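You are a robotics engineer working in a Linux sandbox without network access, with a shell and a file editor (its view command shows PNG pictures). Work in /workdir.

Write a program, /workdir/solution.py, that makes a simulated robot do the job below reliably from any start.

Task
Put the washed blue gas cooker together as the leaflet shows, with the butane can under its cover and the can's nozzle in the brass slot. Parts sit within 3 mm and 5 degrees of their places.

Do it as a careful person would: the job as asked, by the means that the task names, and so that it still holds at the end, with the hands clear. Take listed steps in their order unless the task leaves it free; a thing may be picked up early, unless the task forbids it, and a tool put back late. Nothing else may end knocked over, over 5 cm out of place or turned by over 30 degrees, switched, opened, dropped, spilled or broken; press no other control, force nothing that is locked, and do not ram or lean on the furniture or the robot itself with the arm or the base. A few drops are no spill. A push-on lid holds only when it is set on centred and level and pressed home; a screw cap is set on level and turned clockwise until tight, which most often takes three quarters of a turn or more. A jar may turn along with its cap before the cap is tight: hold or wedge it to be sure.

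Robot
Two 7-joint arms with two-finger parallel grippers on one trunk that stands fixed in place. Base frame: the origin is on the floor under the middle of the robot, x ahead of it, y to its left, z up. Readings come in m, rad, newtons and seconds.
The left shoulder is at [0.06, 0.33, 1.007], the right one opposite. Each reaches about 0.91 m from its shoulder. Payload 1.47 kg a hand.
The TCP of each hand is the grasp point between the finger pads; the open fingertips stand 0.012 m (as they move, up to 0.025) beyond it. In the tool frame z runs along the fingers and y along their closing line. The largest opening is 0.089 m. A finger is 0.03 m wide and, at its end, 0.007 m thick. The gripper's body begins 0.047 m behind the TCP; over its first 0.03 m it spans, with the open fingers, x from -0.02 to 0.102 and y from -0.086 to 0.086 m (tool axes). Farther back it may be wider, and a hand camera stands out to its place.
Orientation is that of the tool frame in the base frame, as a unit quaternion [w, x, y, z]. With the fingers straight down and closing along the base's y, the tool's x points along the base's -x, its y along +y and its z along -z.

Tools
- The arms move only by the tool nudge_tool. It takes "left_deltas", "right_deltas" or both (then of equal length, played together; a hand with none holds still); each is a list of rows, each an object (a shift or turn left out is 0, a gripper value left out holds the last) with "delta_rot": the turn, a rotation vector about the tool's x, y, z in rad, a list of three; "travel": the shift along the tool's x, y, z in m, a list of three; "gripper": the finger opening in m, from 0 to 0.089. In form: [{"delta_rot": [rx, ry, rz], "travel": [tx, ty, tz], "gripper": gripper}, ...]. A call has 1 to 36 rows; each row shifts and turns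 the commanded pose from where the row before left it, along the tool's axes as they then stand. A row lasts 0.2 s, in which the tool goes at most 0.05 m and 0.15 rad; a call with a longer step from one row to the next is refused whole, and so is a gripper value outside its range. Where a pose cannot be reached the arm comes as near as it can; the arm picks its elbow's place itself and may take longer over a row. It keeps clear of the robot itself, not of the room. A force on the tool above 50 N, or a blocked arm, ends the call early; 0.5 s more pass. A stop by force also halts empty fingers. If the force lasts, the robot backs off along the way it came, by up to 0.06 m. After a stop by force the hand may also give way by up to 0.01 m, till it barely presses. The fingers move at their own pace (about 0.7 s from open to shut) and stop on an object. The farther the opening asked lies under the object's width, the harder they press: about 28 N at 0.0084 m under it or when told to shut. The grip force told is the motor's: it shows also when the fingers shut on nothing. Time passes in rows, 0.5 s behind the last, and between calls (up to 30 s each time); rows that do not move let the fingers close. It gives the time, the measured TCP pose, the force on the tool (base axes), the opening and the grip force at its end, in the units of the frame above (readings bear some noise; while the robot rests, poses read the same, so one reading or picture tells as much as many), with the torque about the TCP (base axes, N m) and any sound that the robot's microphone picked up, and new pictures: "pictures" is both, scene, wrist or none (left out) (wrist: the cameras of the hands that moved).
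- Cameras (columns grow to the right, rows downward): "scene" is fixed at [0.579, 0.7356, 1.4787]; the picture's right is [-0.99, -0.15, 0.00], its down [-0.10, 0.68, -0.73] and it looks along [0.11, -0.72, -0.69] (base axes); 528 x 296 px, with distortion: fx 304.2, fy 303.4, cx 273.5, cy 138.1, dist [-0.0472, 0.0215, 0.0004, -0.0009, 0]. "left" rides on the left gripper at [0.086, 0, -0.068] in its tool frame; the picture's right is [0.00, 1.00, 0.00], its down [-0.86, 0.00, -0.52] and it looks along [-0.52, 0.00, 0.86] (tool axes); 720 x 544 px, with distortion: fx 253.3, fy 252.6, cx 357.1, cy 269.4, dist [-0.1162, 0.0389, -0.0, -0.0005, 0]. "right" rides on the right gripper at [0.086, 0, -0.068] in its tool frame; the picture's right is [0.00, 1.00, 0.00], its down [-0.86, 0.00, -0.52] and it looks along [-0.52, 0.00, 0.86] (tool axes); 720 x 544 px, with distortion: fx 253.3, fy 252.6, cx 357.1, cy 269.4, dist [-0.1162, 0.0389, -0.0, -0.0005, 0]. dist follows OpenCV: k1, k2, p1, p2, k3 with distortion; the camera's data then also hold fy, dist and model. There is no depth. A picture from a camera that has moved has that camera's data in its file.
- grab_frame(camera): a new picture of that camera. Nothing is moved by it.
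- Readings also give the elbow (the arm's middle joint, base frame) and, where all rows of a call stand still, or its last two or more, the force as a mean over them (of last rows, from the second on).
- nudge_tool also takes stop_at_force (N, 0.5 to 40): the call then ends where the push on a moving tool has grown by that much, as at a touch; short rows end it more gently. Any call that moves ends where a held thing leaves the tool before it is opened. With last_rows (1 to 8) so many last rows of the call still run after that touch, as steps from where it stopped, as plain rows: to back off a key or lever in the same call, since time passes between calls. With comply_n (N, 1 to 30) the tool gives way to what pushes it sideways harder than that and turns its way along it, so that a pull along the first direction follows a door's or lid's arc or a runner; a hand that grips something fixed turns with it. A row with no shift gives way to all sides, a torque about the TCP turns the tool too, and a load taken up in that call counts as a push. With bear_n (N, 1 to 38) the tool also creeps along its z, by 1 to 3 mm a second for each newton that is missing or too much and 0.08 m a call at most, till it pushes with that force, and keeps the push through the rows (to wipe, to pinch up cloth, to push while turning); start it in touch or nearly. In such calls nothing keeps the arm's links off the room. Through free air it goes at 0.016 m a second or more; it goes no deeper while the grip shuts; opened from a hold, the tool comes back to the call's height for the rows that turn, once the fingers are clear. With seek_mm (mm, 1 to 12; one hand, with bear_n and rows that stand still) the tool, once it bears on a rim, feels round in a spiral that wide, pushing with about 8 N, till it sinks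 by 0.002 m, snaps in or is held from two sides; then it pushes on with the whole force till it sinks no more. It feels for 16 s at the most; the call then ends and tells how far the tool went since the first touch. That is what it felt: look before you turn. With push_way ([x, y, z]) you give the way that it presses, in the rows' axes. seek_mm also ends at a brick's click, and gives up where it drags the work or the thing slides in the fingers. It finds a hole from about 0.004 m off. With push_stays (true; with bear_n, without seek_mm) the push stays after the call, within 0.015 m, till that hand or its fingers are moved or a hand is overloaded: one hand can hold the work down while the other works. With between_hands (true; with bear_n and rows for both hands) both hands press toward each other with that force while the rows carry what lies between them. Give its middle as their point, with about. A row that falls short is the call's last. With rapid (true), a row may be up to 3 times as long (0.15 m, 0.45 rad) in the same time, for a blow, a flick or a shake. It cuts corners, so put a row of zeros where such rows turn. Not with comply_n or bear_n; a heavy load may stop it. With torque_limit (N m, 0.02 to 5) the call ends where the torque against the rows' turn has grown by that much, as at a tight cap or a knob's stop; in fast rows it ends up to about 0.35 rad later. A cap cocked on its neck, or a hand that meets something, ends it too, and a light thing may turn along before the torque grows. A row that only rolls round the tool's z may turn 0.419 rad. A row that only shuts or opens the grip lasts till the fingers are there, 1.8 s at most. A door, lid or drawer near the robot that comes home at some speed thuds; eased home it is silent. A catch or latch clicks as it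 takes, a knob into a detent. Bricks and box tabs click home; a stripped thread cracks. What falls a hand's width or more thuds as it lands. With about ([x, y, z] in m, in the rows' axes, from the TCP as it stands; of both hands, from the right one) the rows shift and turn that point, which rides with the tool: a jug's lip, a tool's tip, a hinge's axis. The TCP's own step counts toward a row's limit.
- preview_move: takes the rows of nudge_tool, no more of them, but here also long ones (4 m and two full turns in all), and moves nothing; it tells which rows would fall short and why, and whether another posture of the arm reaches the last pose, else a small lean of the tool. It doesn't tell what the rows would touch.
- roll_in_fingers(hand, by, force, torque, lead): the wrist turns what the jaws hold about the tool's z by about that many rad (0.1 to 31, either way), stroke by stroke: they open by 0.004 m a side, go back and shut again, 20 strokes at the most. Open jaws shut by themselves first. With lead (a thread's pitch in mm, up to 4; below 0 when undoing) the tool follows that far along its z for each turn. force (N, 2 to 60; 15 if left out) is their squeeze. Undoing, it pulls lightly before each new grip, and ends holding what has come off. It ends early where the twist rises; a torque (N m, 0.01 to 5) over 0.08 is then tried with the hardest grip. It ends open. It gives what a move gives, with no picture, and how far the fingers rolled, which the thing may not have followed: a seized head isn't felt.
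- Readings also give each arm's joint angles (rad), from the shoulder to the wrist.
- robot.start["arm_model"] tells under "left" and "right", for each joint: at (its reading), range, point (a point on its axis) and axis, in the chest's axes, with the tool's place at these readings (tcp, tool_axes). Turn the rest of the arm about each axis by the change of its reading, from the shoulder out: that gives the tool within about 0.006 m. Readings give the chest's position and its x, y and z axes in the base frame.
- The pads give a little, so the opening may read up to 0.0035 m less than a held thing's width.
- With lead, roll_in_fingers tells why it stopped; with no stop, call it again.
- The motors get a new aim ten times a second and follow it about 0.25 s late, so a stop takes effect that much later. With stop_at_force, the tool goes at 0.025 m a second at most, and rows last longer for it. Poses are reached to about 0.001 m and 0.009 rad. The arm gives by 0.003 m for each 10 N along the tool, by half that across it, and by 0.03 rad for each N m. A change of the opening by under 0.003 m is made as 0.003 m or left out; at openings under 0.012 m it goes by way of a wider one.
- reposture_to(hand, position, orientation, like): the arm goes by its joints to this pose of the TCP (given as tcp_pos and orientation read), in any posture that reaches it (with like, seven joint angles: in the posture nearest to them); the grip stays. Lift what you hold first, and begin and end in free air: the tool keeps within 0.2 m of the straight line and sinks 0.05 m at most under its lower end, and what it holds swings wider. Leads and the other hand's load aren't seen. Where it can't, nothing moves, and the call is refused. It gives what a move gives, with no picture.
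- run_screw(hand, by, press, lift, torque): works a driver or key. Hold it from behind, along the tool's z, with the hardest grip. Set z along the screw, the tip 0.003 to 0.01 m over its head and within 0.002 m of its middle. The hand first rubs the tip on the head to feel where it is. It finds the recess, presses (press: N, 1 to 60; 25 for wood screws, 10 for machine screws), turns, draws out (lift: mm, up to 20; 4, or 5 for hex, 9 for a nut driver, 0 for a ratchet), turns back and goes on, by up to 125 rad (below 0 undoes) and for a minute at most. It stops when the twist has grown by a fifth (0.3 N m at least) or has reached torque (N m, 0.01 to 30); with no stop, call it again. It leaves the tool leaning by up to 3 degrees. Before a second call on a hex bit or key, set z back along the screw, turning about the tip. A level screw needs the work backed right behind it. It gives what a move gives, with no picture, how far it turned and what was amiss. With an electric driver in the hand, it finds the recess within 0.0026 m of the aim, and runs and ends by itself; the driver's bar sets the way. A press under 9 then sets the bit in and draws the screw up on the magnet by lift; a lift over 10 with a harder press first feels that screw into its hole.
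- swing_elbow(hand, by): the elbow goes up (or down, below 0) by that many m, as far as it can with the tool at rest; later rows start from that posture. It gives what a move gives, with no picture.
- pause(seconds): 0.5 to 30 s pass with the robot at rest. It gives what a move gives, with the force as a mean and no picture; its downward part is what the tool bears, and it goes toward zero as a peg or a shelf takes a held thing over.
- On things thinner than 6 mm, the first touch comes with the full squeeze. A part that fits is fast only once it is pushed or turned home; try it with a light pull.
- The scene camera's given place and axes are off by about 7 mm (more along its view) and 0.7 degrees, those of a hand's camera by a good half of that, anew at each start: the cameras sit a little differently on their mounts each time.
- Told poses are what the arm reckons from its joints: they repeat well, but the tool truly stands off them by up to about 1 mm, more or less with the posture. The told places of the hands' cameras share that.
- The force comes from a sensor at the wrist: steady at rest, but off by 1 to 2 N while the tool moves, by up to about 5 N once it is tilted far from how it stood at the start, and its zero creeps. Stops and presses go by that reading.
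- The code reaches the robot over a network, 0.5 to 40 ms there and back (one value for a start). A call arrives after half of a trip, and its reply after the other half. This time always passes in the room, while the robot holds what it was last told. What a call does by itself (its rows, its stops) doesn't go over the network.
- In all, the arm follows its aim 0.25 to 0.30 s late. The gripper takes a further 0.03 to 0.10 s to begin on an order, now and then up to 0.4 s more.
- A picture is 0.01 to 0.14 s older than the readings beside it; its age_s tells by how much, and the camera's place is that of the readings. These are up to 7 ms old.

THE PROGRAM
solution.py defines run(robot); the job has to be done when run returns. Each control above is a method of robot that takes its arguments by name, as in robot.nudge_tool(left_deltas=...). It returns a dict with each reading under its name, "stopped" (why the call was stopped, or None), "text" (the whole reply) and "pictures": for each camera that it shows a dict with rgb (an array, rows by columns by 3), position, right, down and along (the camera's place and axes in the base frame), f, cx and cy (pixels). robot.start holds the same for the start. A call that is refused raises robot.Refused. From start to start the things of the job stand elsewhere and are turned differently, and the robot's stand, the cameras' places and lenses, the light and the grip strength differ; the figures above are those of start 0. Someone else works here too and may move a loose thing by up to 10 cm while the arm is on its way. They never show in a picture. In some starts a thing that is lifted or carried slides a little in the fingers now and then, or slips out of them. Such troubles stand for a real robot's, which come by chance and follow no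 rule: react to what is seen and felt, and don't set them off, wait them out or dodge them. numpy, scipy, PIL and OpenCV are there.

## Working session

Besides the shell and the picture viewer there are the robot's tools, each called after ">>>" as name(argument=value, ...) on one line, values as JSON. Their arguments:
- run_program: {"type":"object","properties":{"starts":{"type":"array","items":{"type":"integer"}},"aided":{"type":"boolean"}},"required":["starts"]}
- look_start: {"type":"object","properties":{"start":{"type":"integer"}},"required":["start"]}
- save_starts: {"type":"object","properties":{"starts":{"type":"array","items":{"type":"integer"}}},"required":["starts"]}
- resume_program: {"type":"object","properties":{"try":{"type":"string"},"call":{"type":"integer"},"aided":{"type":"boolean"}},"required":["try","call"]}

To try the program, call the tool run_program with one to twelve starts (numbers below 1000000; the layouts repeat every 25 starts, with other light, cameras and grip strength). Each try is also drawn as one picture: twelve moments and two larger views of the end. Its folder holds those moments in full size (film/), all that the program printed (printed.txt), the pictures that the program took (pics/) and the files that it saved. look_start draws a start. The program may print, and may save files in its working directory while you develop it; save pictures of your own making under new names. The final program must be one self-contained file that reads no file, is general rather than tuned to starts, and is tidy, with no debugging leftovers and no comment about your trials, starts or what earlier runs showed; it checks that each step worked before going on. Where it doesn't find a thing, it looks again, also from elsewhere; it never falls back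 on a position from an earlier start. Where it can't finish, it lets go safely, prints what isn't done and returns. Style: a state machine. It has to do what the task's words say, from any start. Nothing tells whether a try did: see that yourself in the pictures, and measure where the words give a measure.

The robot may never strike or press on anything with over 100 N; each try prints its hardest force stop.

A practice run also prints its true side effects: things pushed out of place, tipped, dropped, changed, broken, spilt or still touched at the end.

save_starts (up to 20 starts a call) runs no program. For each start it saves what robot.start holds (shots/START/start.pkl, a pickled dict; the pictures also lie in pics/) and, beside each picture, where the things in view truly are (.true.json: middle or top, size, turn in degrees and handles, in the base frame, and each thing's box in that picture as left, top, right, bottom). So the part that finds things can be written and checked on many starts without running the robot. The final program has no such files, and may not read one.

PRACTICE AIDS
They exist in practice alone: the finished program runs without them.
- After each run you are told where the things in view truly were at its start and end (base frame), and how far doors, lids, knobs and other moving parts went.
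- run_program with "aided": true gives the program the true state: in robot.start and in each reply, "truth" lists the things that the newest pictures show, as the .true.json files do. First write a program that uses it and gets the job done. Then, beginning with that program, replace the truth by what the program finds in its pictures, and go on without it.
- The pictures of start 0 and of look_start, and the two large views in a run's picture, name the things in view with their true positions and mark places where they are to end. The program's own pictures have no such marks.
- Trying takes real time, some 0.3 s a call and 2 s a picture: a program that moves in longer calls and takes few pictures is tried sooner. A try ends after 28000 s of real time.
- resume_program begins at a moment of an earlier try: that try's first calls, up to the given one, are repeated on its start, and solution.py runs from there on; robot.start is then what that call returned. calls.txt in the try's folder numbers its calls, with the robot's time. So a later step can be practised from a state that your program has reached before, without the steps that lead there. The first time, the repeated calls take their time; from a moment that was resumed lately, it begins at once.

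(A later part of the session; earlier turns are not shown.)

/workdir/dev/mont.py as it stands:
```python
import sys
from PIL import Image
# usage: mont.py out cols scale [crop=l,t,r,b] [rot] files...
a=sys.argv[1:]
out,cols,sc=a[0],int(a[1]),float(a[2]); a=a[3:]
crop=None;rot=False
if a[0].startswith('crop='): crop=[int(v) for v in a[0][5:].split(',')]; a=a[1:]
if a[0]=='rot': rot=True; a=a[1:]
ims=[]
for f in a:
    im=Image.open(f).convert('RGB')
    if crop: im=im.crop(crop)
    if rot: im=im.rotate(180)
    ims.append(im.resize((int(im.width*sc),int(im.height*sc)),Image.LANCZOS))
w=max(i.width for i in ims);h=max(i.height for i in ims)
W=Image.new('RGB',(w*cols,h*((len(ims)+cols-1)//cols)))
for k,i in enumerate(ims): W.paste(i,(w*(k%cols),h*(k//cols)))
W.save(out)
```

>>> run_program(starts=[2124,2125,2126,2127,2128,2129,2130,2131,2132,2133,2134,2135])

```text
start 2124: the program ran to its end; ended at 469 s after 280 calls; force stops 0; side effects: none; picture: runs/048_start2124/film.png
truly, at the start (base frame, m): blue cooker body middle [0.651, -0.06, 0.793], turned -90.0 degrees; round drip pan middle [0.735, 0.175, 0.76], turned -90.0 degrees; black pan support middle [0.73, -0.295, 0.78], turned -90.0 degrees; silver burner cup middle [0.501, 0.193, 0.764], turned 140.0 degrees; brass flame ring middle [0.532, 0.356, 0.76], turned 82.0 degrees; black burner cap middle [0.637, 0.34, 0.759], turned 23.0 degrees; green butane can middle [0.562, -0.279, 0.82], turned -49.0 degrees; blue can cover middle [0.531, -0.437, 0.794], turned 8.0 degrees; yellow prep board middle [0.66, -0.06, 0.746], turned -90.0 degrees
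truly, at the end (base frame, m): blue cooker body middle [0.651, -0.06, 0.793], turned -90.0 degrees; round drip pan middle [0.661, -0.019, 0.826], turned -102.0 degrees; black pan support middle [0.661, -0.018, 0.849], turned -90.0 degrees; silver burner cup middle [0.66, -0.018, 0.833], turned 121.0 degrees; brass flame ring middle [0.661, -0.019, 0.847], turned 168.0 degrees; black burner cap middle [0.661, -0.019, 0.857], turned -22.0 degrees; blue can cover middle [0.659, -0.148, 0.82], turned 90.0 degrees
The drip pan is in place.
The silver cup is in place.
The brass ring is in place.
The black cap is in place.
The pan support is in place.
The butane can is in place.
The can cover is in place.
The cooker is put together.

start 2125: the program ran to its end; ended at 507 s after 297 calls; force stops 0; side effects: none; picture: runs/048_start2125/film.png
truly, at the start (base frame, m): blue cooker body middle [0.69, -0.009, 0.793], turned -91.0 degrees; round drip pan middle [0.779, 0.223, 0.76], turned -91.0 degrees; black pan support middle [0.763, -0.246, 0.78], turned -91.0 degrees; silver burner cup middle [0.53, 0.054, 0.76], turned 78.0 degrees; brass flame ring middle [0.729, 0.388, 0.76], turned 160.0 degrees; black burner cap middle [0.644, 0.36, 0.759], turned 81.0 degrees; green butane can middle [0.631, -0.209, 0.82], turned 39.0 degrees; blue can cover middle [0.633, -0.368, 0.794], turned 84.0 degrees; yellow prep board middle [0.699, -0.01, 0.746], turned -91.0 degrees
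truly, at the end (base frame, m): blue cooker body middle [0.69, -0.01, 0.793], turned -91.0 degrees; round drip pan middle [0.7, 0.031, 0.826], turned -109.0 degrees; black pan support middle [0.7, 0.032, 0.849], turned -92.0 degrees; silver burner cup middle [0.699, 0.032, 0.833], turned 29.0 degrees; brass flame ring middle [0.699, 0.032, 0.847], turned 120.0 degrees; black burner cap middle [0.698, 0.032, 0.857], turned -96.0 degrees; blue can cover middle [0.696, -0.099, 0.82], turned 89.0 degrees
Setback in CARRY: the part has left the hand.
The drip pan is in place.
The silver cup is in place.
The brass ring is in place.
The black cap is in place.
The pan support is in place.
The butane can is in place.
The can cover is in place.
The cooker is put together.

start 2126: the program ran to its end; ended at 636 s after 368 calls; force stops 0; side effects: none; picture: runs/048_start2126/film.png
truly, at the start (base frame, m): blue cooker body middle [0.739, 0.117, 0.793], turned 2.0 degrees; round drip pan middle [0.785, 0.325, 0.76], turned -90.0 degrees; black pan support middle [0.754, -0.119, 0.78], turned -81.0 degrees; silver burner cup middle [0.53, 0.398, 0.761], turned -80.0 degrees; brass flame ring middle [0.71, 0.511, 0.76], turned 140.0 degrees; black burner cap middle [0.594, 0.546, 0.75], turned 154.0 degrees; green butane can middle [0.584, -0.117, 0.82], turned 101.0 degrees; blue can cover middle [0.721, -0.316, 0.794], turned 162.0 degrees
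truly, at the end (base frame, m): blue cooker body middle [0.673, 0.124, 0.793], turned 6.0 degrees; round drip pan middle [0.63, 0.129, 0.826], turned -120.0 degrees; black pan support middle [0.63, 0.129, 0.849], turned 5.0 degrees; silver burner cup middle [0.63, 0.129, 0.833], turned 136.0 degrees; brass flame ring middle [0.63, 0.129, 0.847], turned 106.0 degrees; black burner cap middle [0.63, 0.129, 0.857], turned 113.0 degrees; blue can cover middle [0.759, 0.142, 0.82], turned -174.0 degrees
The drip pan is in place.
The silver cup is in place.
Setback in LIFT: the part has left the hand.
The brass ring is in place.
The black cap is in place.
The pan support is in place.
The butane can is in place.
The can cover is in place.
The cooker is put together.

start 2127: the program ran to its end; ended at 479 s after 280 calls; force stops 0; side effects: none; picture: runs/048_start2127/film.png
truly, at the start (base frame, m): blue cooker body middle [0.552, -0.058, 0.793], turned -6.0 degrees; round drip pan middle [0.662, 0.179, 0.76], turned -77.0 degrees; black pan support middle [0.68, -0.295, 0.78], turned -90.0 degrees; silver burner cup middle [0.451, 0.155, 0.764], turned -57.0 degrees; brass flame ring middle [0.603, 0.335, 0.76], turned -176.0 degrees; black burner cap middle [0.513, 0.245, 0.759], turned -57.0 degrees; green butane can middle [0.507, -0.305, 0.82], turned 13.0 degrees; blue can cover middle [0.603, -0.465, 0.794], turned 3.0 degrees; yellow prep board middle [0.61, -0.06, 0.746], turned -90.0 degrees
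truly, at the end (base frame, m): blue cooker body middle [0.553, -0.057, 0.793], turned -6.0 degrees; round drip pan middle [0.513, -0.044, 0.826], turned -93.0 degrees; black pan support middle [0.512, -0.044, 0.849], turned -96.0 degrees; silver burner cup middle [0.512, -0.043, 0.833], turned -68.0 degrees; brass flame ring middle [0.512, -0.043, 0.847], turned 135.0 degrees; black burner cap middle [0.512, -0.044, 0.857], turned -76.0 degrees; green butane can middle [0.64, -0.061, 0.81], turned 173.0 degrees; blue can cover middle [0.642, -0.059, 0.82], turned -6.0 degrees
The drip pan is in place.
The silver cup is in place.
The brass ring is in place.
The black cap is in place.
The pan support is in place.
The butane can is in place.
The can cover is in place.
The cooker is put together.

start 2128: the program ran to its end; ended at 435 s after 267 calls; force stops 0; side effects: none; picture: runs/048_start2128/film.png
truly, at the start (base frame, m): blue cooker body middle [0.593, -0.021, 0.793], turned -91.0 degrees; round drip pan middle [0.68, 0.213, 0.76], turned -91.0 degrees; black pan support middle [0.67, -0.257, 0.78], turned -91.0 degrees; silver burner cup middle [0.449, 0.167, 0.764], turned 79.0 degrees; brass flame ring middle [0.533, 0.317, 0.76], turned 89.0 degrees; black burner cap middle [0.524, 0.431, 0.754], turned -127.0 degrees; green butane can middle [0.452, -0.246, 0.82], turned 77.0 degrees; blue can cover middle [0.578, -0.391, 0.794], turned -91.0 degrees
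truly, at the end (base frame, m): blue cooker body middle [0.593, -0.021, 0.793], turned -91.0 degrees; round drip pan middle [0.603, 0.02, 0.826], turned -101.0 degrees; black pan support middle [0.603, 0.021, 0.849], turned -91.0 degrees; silver burner cup middle [0.603, 0.02, 0.833], turned 60.0 degrees; brass flame ring middle [0.603, 0.021, 0.847], turned 53.0 degrees; black burner cap middle [0.604, 0.02, 0.857], turned 162.0 degrees; green butane can middle [0.597, -0.11, 0.81], turned -91.0 degrees; blue can cover middle [0.602, -0.109, 0.82], turned -91.0 degrees
The drip pan is in place.
The silver cup is in place.
The brass ring is in place.
The black cap is in place.
The pan support is in place.
The butane can is in place.
The can cover is in place.
The cooker is put together.

start 2129: the program ran to its end; ended at 471 s after 259 calls; force stops 0; side effects: none; picture: runs/048_start2129/film.png
truly, at the start (base frame, m): blue cooker body middle [0.679, 0.008, 0.793], turned 88.0 degrees; round drip pan middle [0.785, 0.225, 0.76], turned -90.0 degrees; black pan support middle [0.78, -0.245, 0.78], turned -90.0 degrees; silver burner cup middle [0.553, 0.358, 0.764], turned -176.0 degrees; brass flame ring middle [0.661, 0.264, 0.76], turned -87.0 degrees; black burner cap middle [0.653, 0.383, 0.759], turned 30.0 degrees; green butane can middle [0.665, -0.187, 0.82], turned 12.0 degrees; blue can cover middle [0.69, -0.42, 0.794], turned 150.0 degrees
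truly, at the end (base frame, m): blue cooker body middle [0.679, 0.008, 0.793], turned 88.0 degrees; round drip pan middle [0.668, -0.035, 0.826], turned -109.0 degrees; black pan support middle [0.668, -0.034, 0.849], turned -92.0 degrees; silver burner cup middle [0.669, -0.034, 0.833], turned -116.0 degrees; brass flame ring middle [0.669, -0.034, 0.847], turned -11.0 degrees; black burner cap middle [0.669, -0.034, 0.857], turned -114.0 degrees; green butane can middle [0.676, 0.097, 0.81], turned -92.0 degrees; blue can cover middle [0.672, 0.096, 0.82], turned 88.0 degrees
The drip pan is in place.
The silver cup is in place.
The brass ring is in place.
The black cap is in place.
The pan support is in place.
The butane can is in place.
The can cover is in place.
The cooker is put together.

start 2130: the program ran to its end; ended at 488 s after 294 calls; force stops 0; side effects: none; picture: runs/048_start2130/film.png
truly, at the start (base frame, m): blue cooker body middle [0.651, -0.11, 0.793], turned -90.0 degrees; round drip pan middle [0.735, 0.125, 0.76], turned -90.0 degrees; black pan support middle [0.742, -0.343, 0.78], turned 81.0 degrees; silver burner cup middle [0.503, -0.081, 0.764], turned 83.0 degrees; brass flame ring middle [0.538, 0.154, 0.76], turned -102.0 degrees; black burner cap middle [0.719, 0.27, 0.759], turned -65.0 degrees; green butane can middle [0.503, -0.165, 0.82], turned -9.0 degrees; blue can cover middle [0.567, -0.46, 0.794], turned -142.0 degrees; yellow prep board middle [0.66, -0.11, 0.746], turned -90.0 degrees
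truly, at the end (base frame, m): blue cooker body middle [0.651, -0.11, 0.793], turned -90.0 degrees; round drip pan middle [0.659, -0.068, 0.826], turned -113.0 degrees; black pan support middle [0.66, -0.069, 0.849], turned 90.0 degrees; silver burner cup middle [0.659, -0.068, 0.833], turned 68.0 degrees; brass flame ring middle [0.659, -0.068, 0.847], turned -19.0 degrees; black burner cap middle [0.659, -0.068, 0.857], turned -97.0 degrees; green butane can middle [0.655, -0.199, 0.81], turned -90.0 degrees; blue can cover middle [0.659, -0.199, 0.82], turned -90.0 degrees
The drip pan is in place.
The silver cup is in place.
Setback in LIFT: the part has left the hand.
The brass ring is in place.
The black cap is in place.
The pan support is in place.
The butane can is in place.
The can cover is in place.
The cooker is put together.

start 2131: the program ran to its end; ended at 524 s after 293 calls; force stops 0; side effects: none; picture: runs/048_start2131/film.png
truly, at the start (base frame, m): blue cooker body middle [0.675, 0.03, 0.793], turned 1.0 degrees; round drip pan middle [0.768, 0.287, 0.76], turned -91.0 degrees; black pan support middle [0.754, -0.183, 0.78], turned -91.0 degrees; silver burner cup middle [0.555, 0.247, 0.764], turned 84.0 degrees; brass flame ring middle [0.653, 0.348, 0.76], turned 75.0 degrees; black burner cap middle [0.607, 0.44, 0.759], turned -16.0 degrees; green butane can middle [0.579, -0.175, 0.82], turned 146.0 degrees; blue can cover middle [0.758, -0.352, 0.794], turned -109.0 degrees; yellow prep board middle [0.688, 0.053, 0.746], turned -91.0 degrees
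truly, at the end (base frame, m): blue cooker body middle [0.675, 0.03, 0.793], turned 1.0 degrees; round drip pan middle [0.633, 0.037, 0.826], turned -105.0 degrees; black pan support middle [0.633, 0.038, 0.849], turned -89.0 degrees; silver burner cup middle [0.633, 0.038, 0.833], turned 52.0 degrees; brass flame ring middle [0.632, 0.038, 0.847], turned 47.0 degrees; black burner cap middle [0.633, 0.038, 0.857], turned -59.0 degrees; green butane can middle [0.763, 0.036, 0.81], turned 1.0 degrees; blue can cover middle [0.764, 0.04, 0.82], turned -179.0 degrees
The drip pan is in place.
The silver cup is in place.
The brass ring is in place.
The black cap is in place.
The pan support is in place.
The butane can is in place.
The can cover is in place.
The cooker is put together.

start 2132: the program ran to its end; ended at 540 s after 309 calls; force stops 0; side effects: none; picture: runs/048_start2132/film.png
truly, at the start (base frame, m): blue cooker body middle [0.601, -0.01, 0.793], turned -90.0 degrees; round drip pan middle [0.652, 0.22, 0.76], turned 104.0 degrees; black pan support middle [0.68, -0.245, 0.78], turned -90.0 degrees; silver burner cup middle [0.429, 0.157, 0.761], turned -102.0 degrees; brass flame ring middle [0.623, 0.392, 0.76], turned 106.0 degrees; black burner cap middle [0.537, 0.421, 0.759], turned 117.0 degrees; green butane can middle [0.531, -0.227, 0.82], turned -41.0 degrees; blue can cover middle [0.501, -0.394, 0.794], turned 92.0 degrees; yellow prep board middle [0.61, -0.01, 0.746], turned -90.0 degrees
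truly, at the end (base frame, m): blue cooker body middle [0.601, -0.01, 0.793], turned -90.0 degrees; round drip pan middle [0.611, 0.032, 0.826], turned 86.0 degrees; black pan support middle [0.611, 0.033, 0.849], turned -90.0 degrees; silver burner cup middle [0.611, 0.032, 0.833], turned 154.0 degrees; brass flame ring middle [0.611, 0.032, 0.847], turned 76.0 degrees; black burner cap middle [0.611, 0.032, 0.857], turned 83.0 degrees; blue can cover middle [0.611, -0.097, 0.82], turned 90.0 degrees
The drip pan is in place.
The silver cup is in place.
The brass ring is in place.
The black cap is in place.
Setback in LIFT: the part has left the hand.
The pan support is in place.
The butane can is in place.
The can cover is in place.
The cooker is put together.

start 2133: the program ran to its end; ended at 431 s after 259 calls; force stops 0; side effects: none; picture: runs/048_start2133/film.png
truly, at the start (base frame, m): blue cooker body middle [0.651, -0.06, 0.793], turned -90.0 degrees; round drip pan middle [0.735, 0.175, 0.76], turned -90.0 degrees; black pan support middle [0.73, -0.295, 0.78], turned -90.0 degrees; silver burner cup middle [0.575, 0.12, 0.764], turned -90.0 degrees; brass flame ring middle [0.55, 0.218, 0.76], turned 143.0 degrees; black burner cap middle [0.548, 0.333, 0.759], turned -62.0 degrees; green butane can middle [0.566, -0.24, 0.82], turned -172.0 degrees; blue can cover middle [0.716, -0.463, 0.794], turned -113.0 degrees; yellow prep board middle [0.66, -0.06, 0.746], turned -90.0 degrees
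truly, at the end (base frame, m): blue cooker body middle [0.651, -0.06, 0.793], turned -90.0 degrees; round drip pan middle [0.66, -0.017, 0.826], turned -114.0 degrees; black pan support middle [0.66, -0.018, 0.849], turned -90.0 degrees; silver burner cup middle [0.66, -0.018, 0.833], turned -96.0 degrees; brass flame ring middle [0.66, -0.017, 0.847], turned 136.0 degrees; black burner cap middle [0.66, -0.017, 0.857], turned 150.0 degrees; blue can cover middle [0.659, -0.148, 0.82], turned -90.0 degrees
The drip pan is in place.
The silver cup is in place.
The brass ring is in place.
The black cap is in place.
The pan support is in place.
The butane can is in place.
The can cover is in place.
The cooker is put together.

start 2134: the program ran to its end; ended at 700 s after 400 calls; force stops 0; side effects: none; picture: runs/048_start2134/film.png
truly, at the start (base frame, m): blue cooker body middle [0.629, -0.068, 0.793], turned 22.0 degrees; round drip pan middle [0.735, 0.175, 0.76], turned -90.0 degrees; black pan support middle [0.73, -0.295, 0.78], turned -90.0 degrees; silver burner cup middle [0.53, 0.206, 0.764], turned -166.0 degrees; brass flame ring middle [0.53, 0.395, 0.755], turned 150.0 degrees; black burner cap middle [0.643, 0.313, 0.759], turned -4.0 degrees; green butane can middle [0.522, -0.268, 0.82], turned -78.0 degrees; blue can cover middle [0.686, -0.468, 0.794], turned 75.0 degrees
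truly, at the end (base frame, m): blue cooker body middle [0.629, -0.068, 0.793], turned 22.0 degrees; round drip pan middle [0.588, -0.075, 0.826], turned -109.0 degrees; black pan support middle [0.586, -0.075, 0.849], turned -69.0 degrees; silver burner cup middle [0.587, -0.075, 0.833], turned 176.0 degrees; brass flame ring middle [0.588, -0.075, 0.847], turned 78.0 degrees; black burner cap middle [0.588, -0.074, 0.857], turned -42.0 degrees; blue can cover middle [0.707, -0.027, 0.82], turned -158.0 degrees
Setback in LIFT: the part has left the hand.
The drip pan is in place.
The silver cup is in place.
Setback in CARRY: the part has left the hand.
The brass ring is in place.
Setback in CARRY: the part has left the hand.
The black cap is in place.
The pan support is in place.
The butane can is in place.
The can cover is in place.
The cooker is put together.

start 2135: the program ran to its end; ended at 637 s after 371 calls; force stops 0; side effects: none; picture: runs/048_start2135/film.png
truly, at the start (base frame, m): blue cooker body middle [0.647, 0.004, 0.793], turned -91.0 degrees; round drip pan middle [0.734, 0.238, 0.76], turned -91.0 degrees; black pan support middle [0.722, -0.232, 0.78], turned -91.0 degrees; silver burner cup middle [0.491, 0.378, 0.76], turned 169.0 degrees; brass flame ring middle [0.541, 0.286, 0.76], turned 37.0 degrees; black burner cap middle [0.607, 0.431, 0.759], turned 34.0 degrees; green butane can middle [0.527, -0.201, 0.82], turned -55.0 degrees; blue can cover middle [0.673, -0.404, 0.794], turned 147.0 degrees; yellow prep board middle [0.656, 0.004, 0.746], turned -91.0 degrees
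truly, at the end (base frame, m): blue cooker body middle [0.647, 0.004, 0.793], turned -91.0 degrees; round drip pan middle [0.656, 0.046, 0.826], turned -121.0 degrees; black pan support middle [0.657, 0.046, 0.849], turned -91.0 degrees; silver burner cup middle [0.656, 0.046, 0.833], turned -157.0 degrees; brass flame ring middle [0.655, 0.046, 0.847], turned 10.0 degrees; black burner cap middle [0.655, 0.046, 0.857], turned -8.0 degrees; green butane can middle [0.649, -0.085, 0.81], turned -91.0 degrees; blue can cover middle [0.654, -0.085, 0.82], turned -91.0 degrees
The drip pan is in place.
The silver cup is in place.
The brass ring is in place.
The black cap is in place.
The pan support is in place.
The butane can is in place.
The can cover is in place.
The cooker is put together.
```

>>> run_program(starts=[2136,2137,2138,2139,2140,2141,2142,2143,2144,2145,2146,2147])

```text
start 2136: the program ran to its end; ended at 449 s after 267 calls; force stops 0; side effects: none; picture: runs/049_start2136/film.png
truly, at the start (base frame, m): blue cooker body middle [0.645, -0.056, 0.793], turned -91.0 degrees; round drip pan middle [0.733, 0.178, 0.76], turned -91.0 degrees; black pan support middle [0.721, -0.292, 0.78], turned -91.0 degrees; silver burner cup middle [0.506, 0.207, 0.764], turned 138.0 degrees; brass flame ring middle [0.566, 0.362, 0.76], turned -14.0 degrees; black burner cap middle [0.672, 0.312, 0.759], turned -7.0 degrees; green butane can middle [0.496, -0.268, 0.82], turned 92.0 degrees; blue can cover middle [0.535, -0.403, 0.794], turned 128.0 degrees; yellow prep board middle [0.654, -0.056, 0.746], turned -91.0 degrees
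truly, at the end (base frame, m): blue cooker body middle [0.645, -0.056, 0.793], turned -91.0 degrees; round drip pan middle [0.655, -0.014, 0.826], turned -104.0 degrees; black pan support middle [0.656, -0.014, 0.849], turned -91.0 degrees; silver burner cup middle [0.655, -0.014, 0.833], turned 116.0 degrees; brass flame ring middle [0.655, -0.014, 0.847], turned -144.0 degrees; black burner cap middle [0.655, -0.014, 0.857], turned -89.0 degrees; green butane can middle [0.649, -0.144, 0.81], turned -91.0 degrees; blue can cover middle [0.653, -0.144, 0.82], turned 89.0 degrees
The drip pan is in place.
The silver cup is in place.
The brass ring is in place.
The black cap is in place.
The pan support is in place.
The butane can is in place.
The can cover is in place.
The cooker is put together.

start 2137: the program ran to its end; ended at 890 s after 535 calls; force stops 0; side effects: none; picture: runs/049_start2137/film.png
truly, at the start (base frame, m): blue cooker body middle [0.614, -0.092, 0.793], turned 176.0 degrees; round drip pan middle [0.715, 0.191, 0.76], turned -3.0 degrees; black pan support middle [0.73, -0.295, 0.78], turned -90.0 degrees; silver burner cup middle [0.487, 0.105, 0.759], turned -63.0 degrees; brass flame ring middle [0.539, 0.227, 0.76], turned 87.0 degrees; black burner cap middle [0.562, 0.33, 0.759], turned -145.0 degrees; green butane can middle [0.507, -0.309, 0.82], turned 85.0 degrees; blue can cover middle [0.573, -0.417, 0.794], turned 86.0 degrees
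truly, at the end (base frame, m): blue cooker body middle [0.613, -0.092, 0.793], turned 176.0 degrees; round drip pan middle [0.655, -0.103, 0.826], turned -37.0 degrees; black pan support middle [0.655, -0.104, 0.849], turned -94.0 degrees; silver burner cup middle [0.654, -0.104, 0.833], turned -84.0 degrees; brass flame ring middle [0.654, -0.104, 0.847], turned -57.0 degrees; black burner cap middle [0.653, -0.104, 0.857], turned -58.0 degrees; green butane can middle [0.525, -0.088, 0.81], turned 176.0 degrees; blue can cover middle [0.525, -0.095, 0.82], turned 176.0 degrees
The drip pan is in place.
Setback in LIFT: the part has left the hand.
Setback in CARRY: the part has left the hand.
The silver cup is in place.
The brass ring is in place.
The black cap is in place.
The pan support is in place.
The butane can is in place.
Setback in LIFT: the part has left the hand.
The can cover is in place.
The cooker is put together.

start 2138: the program ran to its end; ended at 475 s after 282 calls; force stops 0; side effects: none; picture: runs/049_start2138/film.png
truly, at the start (base frame, m): blue cooker body middle [0.552, 0.092, 0.793], turned -90.0 degrees; round drip pan middle [0.636, 0.327, 0.76], turned -90.0 degrees; black pan support middle [0.631, -0.143, 0.78], turned -90.0 degrees; silver burner cup middle [0.407, 0.321, 0.764], turned -100.0 degrees; brass flame ring middle [0.462, 0.447, 0.76], turned 19.0 degrees; black burner cap middle [0.564, 0.461, 0.759], turned 91.0 degrees; green butane can middle [0.438, -0.147, 0.82], turned 166.0 degrees; blue can cover middle [0.459, -0.286, 0.794], turned 3.0 degrees; yellow prep board middle [0.561, 0.092, 0.746], turned -90.0 degrees
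truly, at the end (base frame, m): blue cooker body middle [0.552, 0.092, 0.793], turned -90.0 degrees; round drip pan middle [0.56, 0.134, 0.826], turned -111.0 degrees; black pan support middle [0.561, 0.134, 0.849], turned 0.0 degrees; silver burner cup middle [0.561, 0.134, 0.833], turned -122.0 degrees; brass flame ring middle [0.56, 0.134, 0.847], turned -18.0 degrees; black burner cap middle [0.56, 0.134, 0.857], turned 63.0 degrees; blue can cover middle [0.561, 0.004, 0.82], turned 90.0 degrees
The drip pan is in place.
The silver cup is in place.
The brass ring is in place.
The black cap is in place.
The pan support is in place.
The butane can is in place.
The can cover is in place.
The cooker is put together.

start 2139: the program ran to its end; ended at 574 s after 321 calls; force stops 0; side effects: none; picture: runs/049_start2139/film.png
truly, at the start (base frame, m): blue cooker body middle [0.651, -0.01, 0.793], turned -90.0 degrees; round drip pan middle [0.735, 0.225, 0.76], turned -90.0 degrees; black pan support middle [0.705, -0.228, 0.78], turned 0.0 degrees; silver burner cup middle [0.479, 0.25, 0.761], turned 158.0 degrees; brass flame ring middle [0.576, 0.321, 0.76], turned -165.0 degrees; black burner cap middle [0.612, 0.439, 0.755], turned -122.0 degrees; green butane can middle [0.539, -0.243, 0.82], turned -140.0 degrees; blue can cover middle [0.569, -0.418, 0.794], turned 157.0 degrees; yellow prep board middle [0.66, -0.01, 0.746], turned -90.0 degrees
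truly, at the end (base frame, m): blue cooker body middle [0.651, -0.01, 0.793], turned -90.0 degrees; round drip pan middle [0.661, 0.031, 0.826], turned -106.0 degrees; black pan support middle [0.66, 0.032, 0.849], turned 90.0 degrees; silver burner cup middle [0.66, 0.032, 0.833], turned 79.0 degrees; brass flame ring middle [0.66, 0.031, 0.847], turned 177.0 degrees; black burner cap middle [0.66, 0.031, 0.857], turned -162.0 degrees; blue can cover middle [0.659, -0.098, 0.82], turned -90.0 degrees
The drip pan is in place.
The silver cup is in place.
The brass ring is in place.
The black cap is in place.
The pan support is in place.
The butane can is in place.
Setback in LIFT: the part has left the hand.
The can cover is in place.
The cooker is put together.

start 2140: the program ran to its end; ended at 457 s after 249 calls; force stops 0; side effects: none; picture: runs/049_start2140/film.png
truly, at the start (base frame, m): blue cooker body middle [0.554, 0.043, 0.794], turned -14.0 degrees; round drip pan middle [0.675, 0.282, 0.76], turned -89.0 degrees; black pan support middle [0.679, -0.188, 0.78], turned -89.0 degrees; silver burner cup middle [0.452, 0.291, 0.764], turned 159.0 degrees; brass flame ring middle [0.49, 0.467, 0.76], turned -30.0 degrees; black burner cap middle [0.617, 0.408, 0.759], turned 65.0 degrees; green butane can middle [0.462, -0.163, 0.82], turned -105.0 degrees; blue can cover middle [0.619, -0.345, 0.794], turned -67.0 degrees; yellow prep board middle [0.605, 0.045, 0.746], turned -89.0 degrees
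truly, at the end (base frame, m): blue cooker body middle [0.555, 0.044, 0.793], turned -14.0 degrees; round drip pan middle [0.516, 0.064, 0.826], turned -111.0 degrees; black pan support middle [0.517, 0.064, 0.849], turned -104.0 degrees; silver burner cup middle [0.517, 0.064, 0.833], turned 126.0 degrees; brass flame ring middle [0.517, 0.064, 0.847], turned -83.0 degrees; black burner cap middle [0.516, 0.064, 0.857], turned 21.0 degrees; green butane can middle [0.642, 0.026, 0.81], turned 166.0 degrees; blue can cover middle [0.643, 0.031, 0.82], turned 166.0 degrees
The drip pan is in place.
The silver cup is in place.
The brass ring is in place.
The black cap is in place.
The pan support is in place.
Setback in APPROACH: there is no clear way.
The butane can is in place.
The can cover is in place.
The cooker is put together.

start 2141: the program ran to its end; ended at 453 s after 260 calls; force stops 0; side effects: none; picture: runs/049_start2141/film.png
truly, at the start (base frame, m): blue cooker body middle [0.642, -0.026, 0.793], turned 87.0 degrees; round drip pan middle [0.785, 0.225, 0.76], turned -90.0 degrees; black pan support middle [0.78, -0.245, 0.78], turned -90.0 degrees; silver burner cup middle [0.578, 0.427, 0.764], turned -174.0 degrees; brass flame ring middle [0.597, 0.26, 0.76], turned -21.0 degrees; black burner cap middle [0.705, 0.392, 0.759], turned 102.0 degrees; green butane can middle [0.584, -0.219, 0.82], turned -176.0 degrees; blue can cover middle [0.683, -0.404, 0.794], turned -92.0 degrees
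truly, at the end (base frame, m): blue cooker body middle [0.642, -0.026, 0.793], turned 87.0 degrees; round drip pan middle [0.631, -0.069, 0.826], turned -119.0 degrees; black pan support middle [0.63, -0.07, 0.849], turned -93.0 degrees; silver burner cup middle [0.631, -0.068, 0.833], turned -132.0 degrees; brass flame ring middle [0.63, -0.068, 0.847], turned -128.0 degrees; black burner cap middle [0.63, -0.068, 0.857], turned 9.0 degrees; green butane can middle [0.641, 0.063, 0.81], turned 87.0 degrees; blue can cover middle [0.636, 0.061, 0.82], turned -93.0 degrees
The drip pan is in place.
The silver cup is in place.
The brass ring is in place.
The black cap is in place.
The pan support is in place.
The butane can is in place.
The can cover is in place.
The cooker is put together.

start 2142: the program ran to its end; ended at 500 s after 288 calls; force stops 0; side effects: none; picture: runs/049_start2142/film.png
truly, at the start (base frame, m): blue cooker body middle [0.686, -0.038, 0.793], turned -180.0 degrees; round drip pan middle [0.793, 0.189, 0.76], turned -93.0 degrees; black pan support middle [0.776, -0.251, 0.78], turned -91.0 degrees; silver burner cup middle [0.552, 0.178, 0.764], turned 80.0 degrees; brass flame ring middle [0.626, 0.256, 0.76], turned -91.0 degrees; black burner cap middle [0.676, 0.382, 0.759], turned 69.0 degrees; green butane can middle [0.656, -0.257, 0.82], turned -67.0 degrees; blue can cover middle [0.731, -0.416, 0.794], turned -66.0 degrees; yellow prep board middle [0.708, -0.015, 0.746], turned -91.0 degrees
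truly, at the end (base frame, m): blue cooker body middle [0.686, -0.038, 0.793], turned -180.0 degrees; round drip pan middle [0.728, -0.047, 0.826], turned -132.0 degrees; black pan support middle [0.729, -0.046, 0.849], turned 0.0 degrees; silver burner cup middle [0.728, -0.047, 0.833], turned 63.0 degrees; brass flame ring middle [0.727, -0.048, 0.847], turned 154.0 degrees; black burner cap middle [0.727, -0.048, 0.857], turned -27.0 degrees; green butane can middle [0.598, -0.042, 0.81], turned 0.0 degrees; blue can cover middle [0.598, -0.048, 0.82], turned 1.0 degrees
The drip pan is in place.
The silver cup is in place.
The brass ring is in place.
The black cap is in place.
The pan support is in place.
The butane can is in place.
The can cover is in place.
The cooker is put together.

start 2143: the program ran to its end; ended at 439 s after 257 calls; force stops 0; side effects: none; picture: runs/049_start2143/film.png
truly, at the start (base frame, m): blue cooker body middle [0.643, -0.062, 0.793], turned -90.0 degrees; round drip pan middle [0.728, 0.173, 0.76], turned -90.0 degrees; black pan support middle [0.721, -0.297, 0.78], turned -90.0 degrees; silver burner cup middle [0.497, 0.158, 0.764], turned 167.0 degrees; brass flame ring middle [0.568, 0.208, 0.76], turned -90.0 degrees; black burner cap middle [0.609, 0.288, 0.759], turned 75.0 degrees; green butane can middle [0.558, -0.293, 0.82], turned -4.0 degrees; blue can cover middle [0.578, -0.453, 0.794], turned -75.0 degrees
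truly, at the end (base frame, m): blue cooker body middle [0.643, -0.062, 0.793], turned -90.0 degrees; round drip pan middle [0.652, -0.02, 0.826], turned -108.0 degrees; black pan support middle [0.652, -0.018, 0.849], turned -90.0 degrees; silver burner cup middle [0.652, -0.019, 0.833], turned 160.0 degrees; brass flame ring middle [0.653, -0.02, 0.847], turned -118.0 degrees; black burner cap middle [0.653, -0.02, 0.857], turned 160.0 degrees; green butane can middle [0.647, -0.15, 0.81], turned -90.0 degrees; blue can cover middle [0.652, -0.15, 0.82], turned -90.0 degrees
The drip pan is in place.
The silver cup is in place.
The brass ring is in place.
The black cap is in place.
The pan support is in place.
The butane can is in place.
The can cover is in place.
The cooker is put together.

start 2144: the program ran to its end; ended at 658 s after 395 calls; force stops 0; side effects: none; picture: runs/049_start2144/film.png
truly, at the start (base frame, m): blue cooker body middle [0.684, 0.098, 0.793], turned -92.0 degrees; round drip pan middle [0.777, 0.329, 0.76], turned -92.0 degrees; black pan support middle [0.753, -0.14, 0.78], turned -92.0 degrees; silver burner cup middle [0.587, 0.29, 0.764], turned 51.0 degrees; brass flame ring middle [0.618, 0.37, 0.76], turned -92.0 degrees; black burner cap middle [0.634, 0.476, 0.759], turned 52.0 degrees; green butane can middle [0.625, -0.098, 0.82], turned -150.0 degrees; blue can cover middle [0.732, -0.303, 0.794], turned -71.0 degrees
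truly, at the end (base frame, m): blue cooker body middle [0.684, 0.098, 0.793], turned -92.0 degrees; round drip pan middle [0.695, 0.139, 0.826], turned -114.0 degrees; black pan support middle [0.695, 0.141, 0.849], turned -92.0 degrees; silver burner cup middle [0.695, 0.139, 0.833], turned 21.0 degrees; brass flame ring middle [0.695, 0.139, 0.847], turned -119.0 degrees; black burner cap middle [0.695, 0.139, 0.857], turned 38.0 degrees; blue can cover middle [0.689, 0.01, 0.82], turned -92.0 degrees
The drip pan is in place.
The silver cup is in place.
The brass ring is in place.
Setback in LIFT: the part has left the hand.
Setback in CARRY: the part has left the hand.
The black cap is in place.
The pan support is in place.
The butane can is in place.
Setback in LIFT: the part has left the hand.
Setback in CARRY: the part has left the hand.
The can cover is in place.
The cooker is put together.

start 2145: the program ran to its end; ended at 582 s after 341 calls; force stops 0; side effects: none; picture: runs/049_start2145/film.png
truly, at the start (base frame, m): blue cooker body middle [0.602, -0.011, 0.793], turned -90.0 degrees; round drip pan middle [0.672, 0.233, 0.76], turned 120.0 degrees; black pan support middle [0.681, -0.246, 0.78], turned -90.0 degrees; silver burner cup middle [0.511, 0.177, 0.764], turned 1.0 degrees; brass flame ring middle [0.511, 0.269, 0.76], turned 16.0 degrees; black burner cap middle [0.543, 0.445, 0.75], turned -12.0 degrees; green butane can middle [0.497, -0.248, 0.82], turned -26.0 degrees; blue can cover middle [0.634, -0.371, 0.794], turned 92.0 degrees; yellow prep board middle [0.611, -0.011, 0.746], turned -90.0 degrees
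truly, at the end (base frame, m): blue cooker body middle [0.602, -0.011, 0.793], turned -90.0 degrees; round drip pan middle [0.611, 0.032, 0.826], turned 100.0 degrees; black pan support middle [0.611, 0.031, 0.849], turned -90.0 degrees; silver burner cup middle [0.611, 0.032, 0.833], turned -10.0 degrees; brass flame ring middle [0.611, 0.032, 0.847], turned -3.0 degrees; black burner cap middle [0.61, 0.033, 0.857], turned -84.0 degrees; blue can cover middle [0.611, -0.098, 0.82], turned 90.0 degrees
The drip pan is in place.
The silver cup is in place.
Setback in LIFT: the part has left the hand.
The brass ring is in place.
The black cap is in place.
Setback in CARRY: the part has left the hand.
The pan support is in place.
The butane can is in place.
The can cover is in place.
The cooker is put together.

start 2146: the program ran to its end; ended at 468 s after 282 calls; force stops 0; side effects: none; picture: runs/049_start2146/film.png
truly, at the start (base frame, m): blue cooker body middle [0.55, -0.059, 0.793], turned -90.0 degrees; round drip pan middle [0.636, 0.176, 0.76], turned -90.0 degrees; black pan support middle [0.627, -0.294, 0.78], turned -90.0 degrees; silver burner cup middle [0.38, 0.052, 0.761], turned -115.0 degrees; brass flame ring middle [0.493, 0.393, 0.756], turned -87.0 degrees; black burner cap middle [0.507, 0.262, 0.759], turned -33.0 degrees; green butane can middle [0.413, -0.26, 0.82], turned -10.0 degrees; blue can cover middle [0.482, -0.422, 0.794], turned -7.0 degrees; yellow prep board middle [0.559, -0.059, 0.746], turned -90.0 degrees
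truly, at the end (base frame, m): blue cooker body middle [0.55, -0.059, 0.793], turned -90.0 degrees; round drip pan middle [0.56, -0.016, 0.826], turned -106.0 degrees; black pan support middle [0.56, -0.018, 0.849], turned -90.0 degrees; silver burner cup middle [0.559, -0.016, 0.833], turned 116.0 degrees; brass flame ring middle [0.559, -0.016, 0.847], turned -163.0 degrees; black burner cap middle [0.559, -0.016, 0.857], turned -51.0 degrees; blue can cover middle [0.558, -0.147, 0.82], turned -90.0 degrees
The drip pan is in place.
The silver cup is in place.
The brass ring is in place.
The black cap is in place.
The pan support is in place.
The butane can is in place.
The can cover is in place.
The cooker is put together.

start 2147: the program ran to its end; ended at 871 s after 411 calls; force stops 0; side effects: none; picture: runs/049_start2147/film.png
truly, at the start (base frame, m): blue cooker body middle [0.602, -0.074, 0.793], turned -90.0 degrees; round drip pan middle [0.686, 0.161, 0.76], turned -90.0 degrees; black pan support middle [0.681, -0.309, 0.78], turned -90.0 degrees; silver burner cup middle [0.436, 0.129, 0.758], turned -150.0 degrees; brass flame ring middle [0.542, 0.287, 0.76], turned 11.0 degrees; black burner cap middle [0.68, 0.289, 0.759], turned 81.0 degrees; green butane can middle [0.474, -0.26, 0.82], turned -74.0 degrees; blue can cover middle [0.495, -0.453, 0.794], turned 96.0 degrees; yellow prep board middle [0.611, -0.074, 0.746], turned -90.0 degrees
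truly, at the end (base frame, m): blue cooker body middle [0.602, -0.074, 0.793], turned -90.0 degrees; round drip pan middle [0.611, -0.032, 0.826], turned -102.0 degrees; black pan support middle [0.611, -0.032, 0.849], turned 0.0 degrees; silver burner cup middle [0.611, -0.032, 0.833], turned 164.0 degrees; brass flame ring middle [0.611, -0.032, 0.847], turned -6.0 degrees; black burner cap middle [0.611, -0.032, 0.857], turned 62.0 degrees; green butane can middle [0.606, -0.163, 0.81], turned 90.0 degrees; blue can cover middle [0.555, -0.26, 0.793], turned -94.0 degrees; yellow prep board middle [0.611, -0.074, 0.746], turned -90.0 degrees
The drip pan is in place.
The silver cup is in place.
The brass ring is in place.
Setback in CARRY: the part has left the hand.
The black cap is in place.
The pan support is in place.
The butane can is in place.
Setback in CARRY: the part has left the hand.
Setback in HAND_OVER: the part has left the hand.
Not done: can cover
```

View /workdir/runs/049_start2147/film.png

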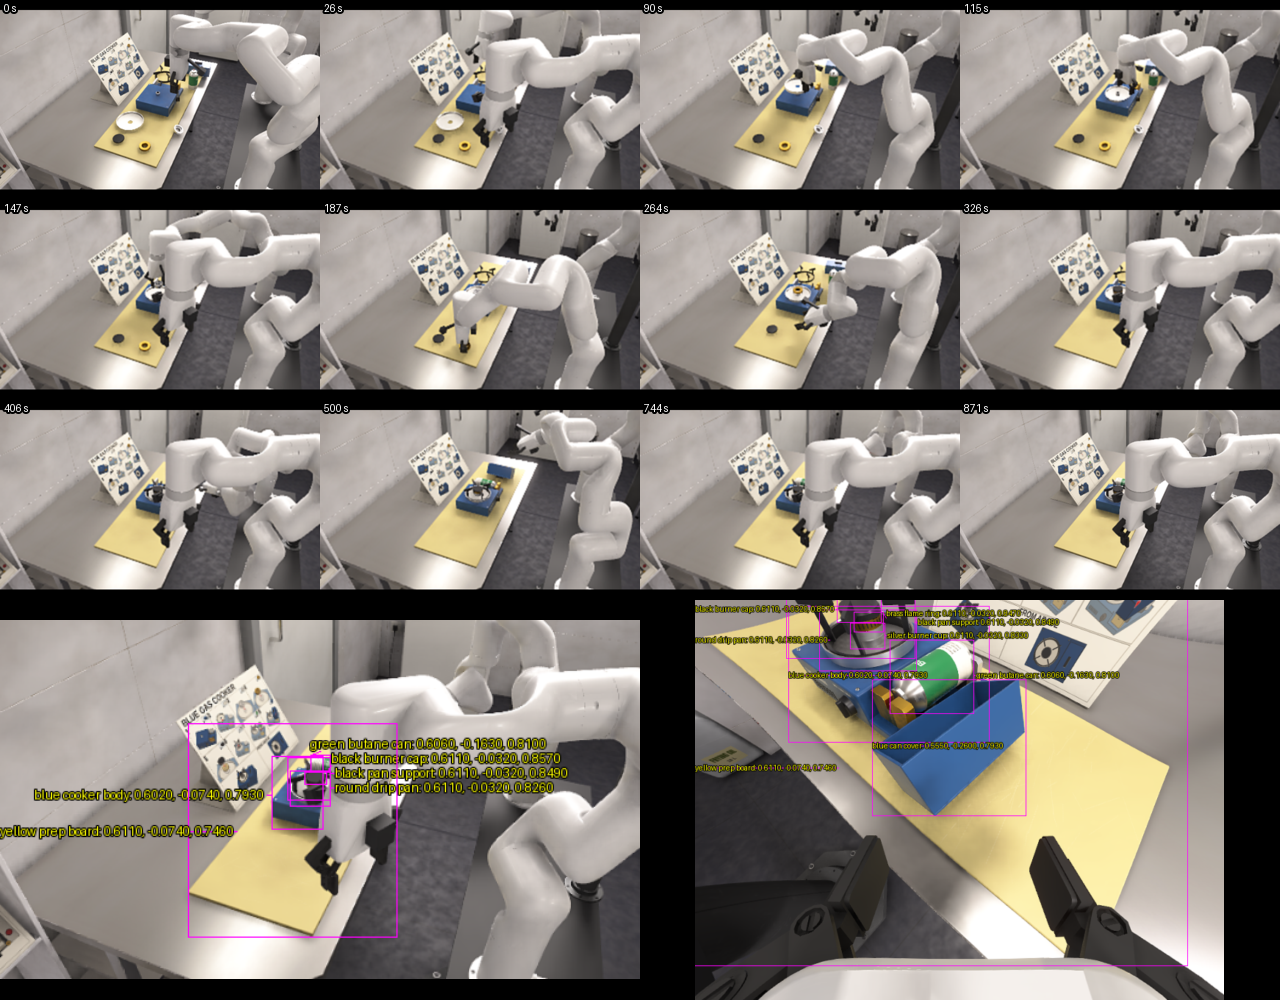

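```bash
cd /workdir; ls runs/049_start2147/pics | grep png | tail -42 | tr '\n' ' '; echo; sed -n '285,411p' runs/049_start2147/calls.txt | awk '{printf "%s %s %s; ",$1,$2,substr($4,1,3)}'; cat dev/r85.py | head -40
```

```text
228_right.png 231_right.png 236_right.png 241_right.png 246_right.png 248_right.png 258_right.png 264_right.png 270_right.png 274_right.png 281_right.png 283_right.png 293_right.png 299_right.png 304_right.png 308_right.png 319_right.png 325_left.png 332_left.png 338_left.png 349_right.png 355_right.png 359_right.png 363_right.png 368_right.png 372_right.png 380_right.png 384_right.png 387_right.png 393_right.png 400_right.png 403_right.png 410_right.png 417_right.png 420_right.png 426_right.png 433_right.png 436_right.png 443_right.png 450_right.png 453_right.png 459_right.png 
285 494.9 nud; 286 495.9 nud; 287 496.1 pre; 288 497.8 nud; 289 500.4 rep; 290 500.5 pre; 291 502.7 nud; 292 503.6 nud; 293 503.8 pre; 294 506.0 nud; 295 510.5 rep; 296 510.5 pre; 297 513.4 nud; 298 514.4 nud; 299 544.4 pre; 300 547.3 nud; 301 550.6 rep; 302 550.7 pre; 303 551.4 nud; 304 556.2 rep; 305 556.3 pre; 306 559.2 nud; 307 560.0 nud; 308 560.9 nud; 309 568.1 nud; 310 569.0 nud; 311 571.8 nud; 312 574.1 nud; 313 575.1 nud; 314 578.5 nud; 315 579.3 nud; 316 580.2 nud; 317 581.2 nud; 318 605.8 pre; 319 606.7 nud; 320 607.6 nud; 321 614.5 nud; 322 615.4 nud; 323 618.2 nud; 324 620.5 nud; 325 621.5 nud; 326 623.0 nud; 327 624.0 nud; 328 626.4 nud; 329 627.3 nud; 330 629.3 pre; 331 631.2 nud; 332 632.2 nud; 333 633.2 nud; 334 635.3 nud; 335 636.7 nud; 336 637.6 nud; 337 638.6 nud; 338 638.8 pre; 339 642.2 nud; 340 643.1 nud; 341 643.2 pre; 342 650.4 nud; 343 651.4 nud; 344 651.5 pre; 345 653.3 nud; 346 657.0 rep; 347 657.0 pre; 348 659.4 nud; 349 660.4 nud; 350 690.4 pre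; 351 692.8 nud; 352 697.3 rep; 353 697.4 pre; 354 699.1 nud; 355 700.0 nud; 356 700.1 pre; 357 702.3 nud; 358 703.2 nud; 359 703.4 pre; 360 705.4 nud; 361 706.1 nud; 362 710.2 rep; 363 710.2 pre; 364 712.8 nud; 365 713.8 nud; 366 743.8 pre; 367 746.3 nud; 368 750.0 rep; 369 750.1 pre; 370 751.6 nud; 371 752.6 nud; 372 752.7 pre; 373 754.9 nud; 374 755.8 nud; 375 756.0 pre; 376 757.9 nud; 377 761.8 rep; 378 761.9 pre; 379 764.4 nud; 380 765.4 nud; 381 795.4 pre; 382 798.0 nud; 383 801.9 rep; 384 802.0 pre; 385 803.5 nud; 386 804.5 nud; 387 804.6 pre; 388 806.9 nud; 389 807.8 nud; 390 808.0 pre; 391 810.0 nud; 392 814.0 rep; 393 814.0 pre; 394 816.6 nud; 395 817.4 nud; 396 818.3 nud; 397 848.4 pre; 398 850.9 nud; 399 854.5 rep; 400 854.5 pre; 401 856.1 nud; 402 857.1 nud; 403 857.2 pre; 404 859.5 nud; 405 860.4 nud; 406 860.6 pre; 407 862.5 nud; 408 867.0 rep; 409 867.0 pre; 410 869.7 nud; 411 870.7 nud; exec(open('dev/sv.py').read())
d='runs/041_start2085'
L,V,fs=loader(d); views=[V(f) for f in fs[:6]]
align_lens(L['left'],views[:3]); align_lens(L['right'],views[3:])
W=World(); W.poses[BOARD]=find_board(views)
for t in SEARCH_ORDER:
    f=find(t,W,views)
    if f: W.poses[t]=f.pose
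    if t in (BODY,SEARCH_ORDER[-1]): calibrate(W,views)
W.stance=W.poses[BODY]
pickle.dump(({k.name:T for k,T in W.poses.items()},{h:l.mount for h,l in L.items()}),open('cache/'+d[5:]+'.pkl','wb'))
```

```bash
cd /workdir && P=runs/049_start2147/pics; python dev/mont.py /tmp/m1.png 4 0.6 $P/{308_right,319_right,325_left,338_left,349_right,355_right,359_right,363_right,368_right,372_right,380_right,384_right,387_right,393_right,400_right,403_right}.png; cat dev/sv.py; cat dev/r85b.py | head -50
```

```text
exec(open('dev/lib.py').read())
from PIL import Image
import re
def truths(s):
    T={}
    for k in range(s%25,1120,25):
        for f in glob.glob(f'shots/{k}/pics/*.true.json'):
            for t in json.load(open(f))['things']: T.setdefault(t['name'],t)
    return {th:T.get(NAMES[k]) for k,th in KEY.items()}
def loader(d):
    L={'left':Lens(),'right':Lens()}
    def V(f):
        p=json.load(open(f[:-4]+'.json')); p['rgb']=np.array(Image.open(f).convert('RGB'))
        return View(p,0.089,L['left' if 'left' in f else 'right'])
    fs=[f for f in sorted(glob.glob(d+'/pics/*.png')) if 'scene' not in f and '/000' not in f]
    return L,V,fs
def survey(d):
    L,V,fs=loader(d); views=[V(f) for f in fs[:6]]
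    align_lens(L['left'],views[:3]); align_lens(L['right'],views[3:])
    W=World(); W.poses[BOARD]=find_board(views); res={}
    for t in SEARCH_ORDER:
        if t is CUP: pickle.dump(({k.name:T for k,T in W.poses.items()},{h:l.mount for h,l in L.items()}),open('cache/'+d[5:]+'.pkl','wb'))
        t0=time.time(); f=find(t,W,views); res[t]=f,time.time()-t0
        if f: W.poses[t]=f.pose
        if t is BODY: calibrate(W,views)
    return res
def cached(d):
    L,V,fs=loader(d); views=[V(f) for f in fs[:6]]
    poses,m=pickle.load(open('cache/'+d[5:]+'.pkl','rb'))
    for h in L: L[h].mount=m[h]
    W=World(); by={t.name:t for t in KEY.values()}; W.poses={by[k]:T for k,T in poses.items()}; W.stance=W.poses[BODY]
    return W,views
def miss(t,f,tr): return np.linalg.norm(apply(f.pose,t.shape.middle)-tr[t]['centre'])/MM
if __name__=='__main__' and sys.argv[0].endswith('sv.py'):
    for d in sys.argv[1:]:
        tr=truths(int(d.split('start')[1])); res=survey(d)
        print(d[5:],' '.join('%s:%s'%(t.name.split()[-1],'NONE' if not f else '%.2f%s'%(f.merit,'' if miss(t,f,tr)<6 else '!%d'%miss(t,f,tr))) for t,(f,_) in res.items() if t is not BODY and (not f or miss(t,f,tr)>6 or f.merit<0.5)),flush=True)
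exec(open('dev/sv.py').read())
d='runs/041_start2085'
W,views=cached(d)
L,V,fs=loader(d)
for h in L: L[h].mount=[v for v in views if True][0 if h=='left' else 3].lens.mount
for p in (PAN,CUP,RING,CAP): W.poses[p]=W.seat(p)
W.set_seated((PAN,CUP,RING,CAP)); W=W.without(SUPPORT)
_l=lead_at
def lead_at(thing,world,views,spot,lie):
    t0=time.time(); r=_l(thing,world,views,spot,lie)
    print('  ',spot,'%.1fs'%(time.time()-t0),'%.2f'%r[0],[(apply(T,thing.shape.middle),round(tilt(T)/DEG)) for T in r[2][:1]]); return r
for ns in ((234,241,248),(283,286,293)):
    vs=[V(f'{d}/pics/{n}_right.png') for n in ns]
    t0=time.time(); f=find(SUPPORT,W,vs,Lie.PROPPED)
    print(time.time()-t0,f and (f.merit,f.score,apply(f.pose,SUPPORT.shape.middle),tilt(f.pose)/DEG))
```

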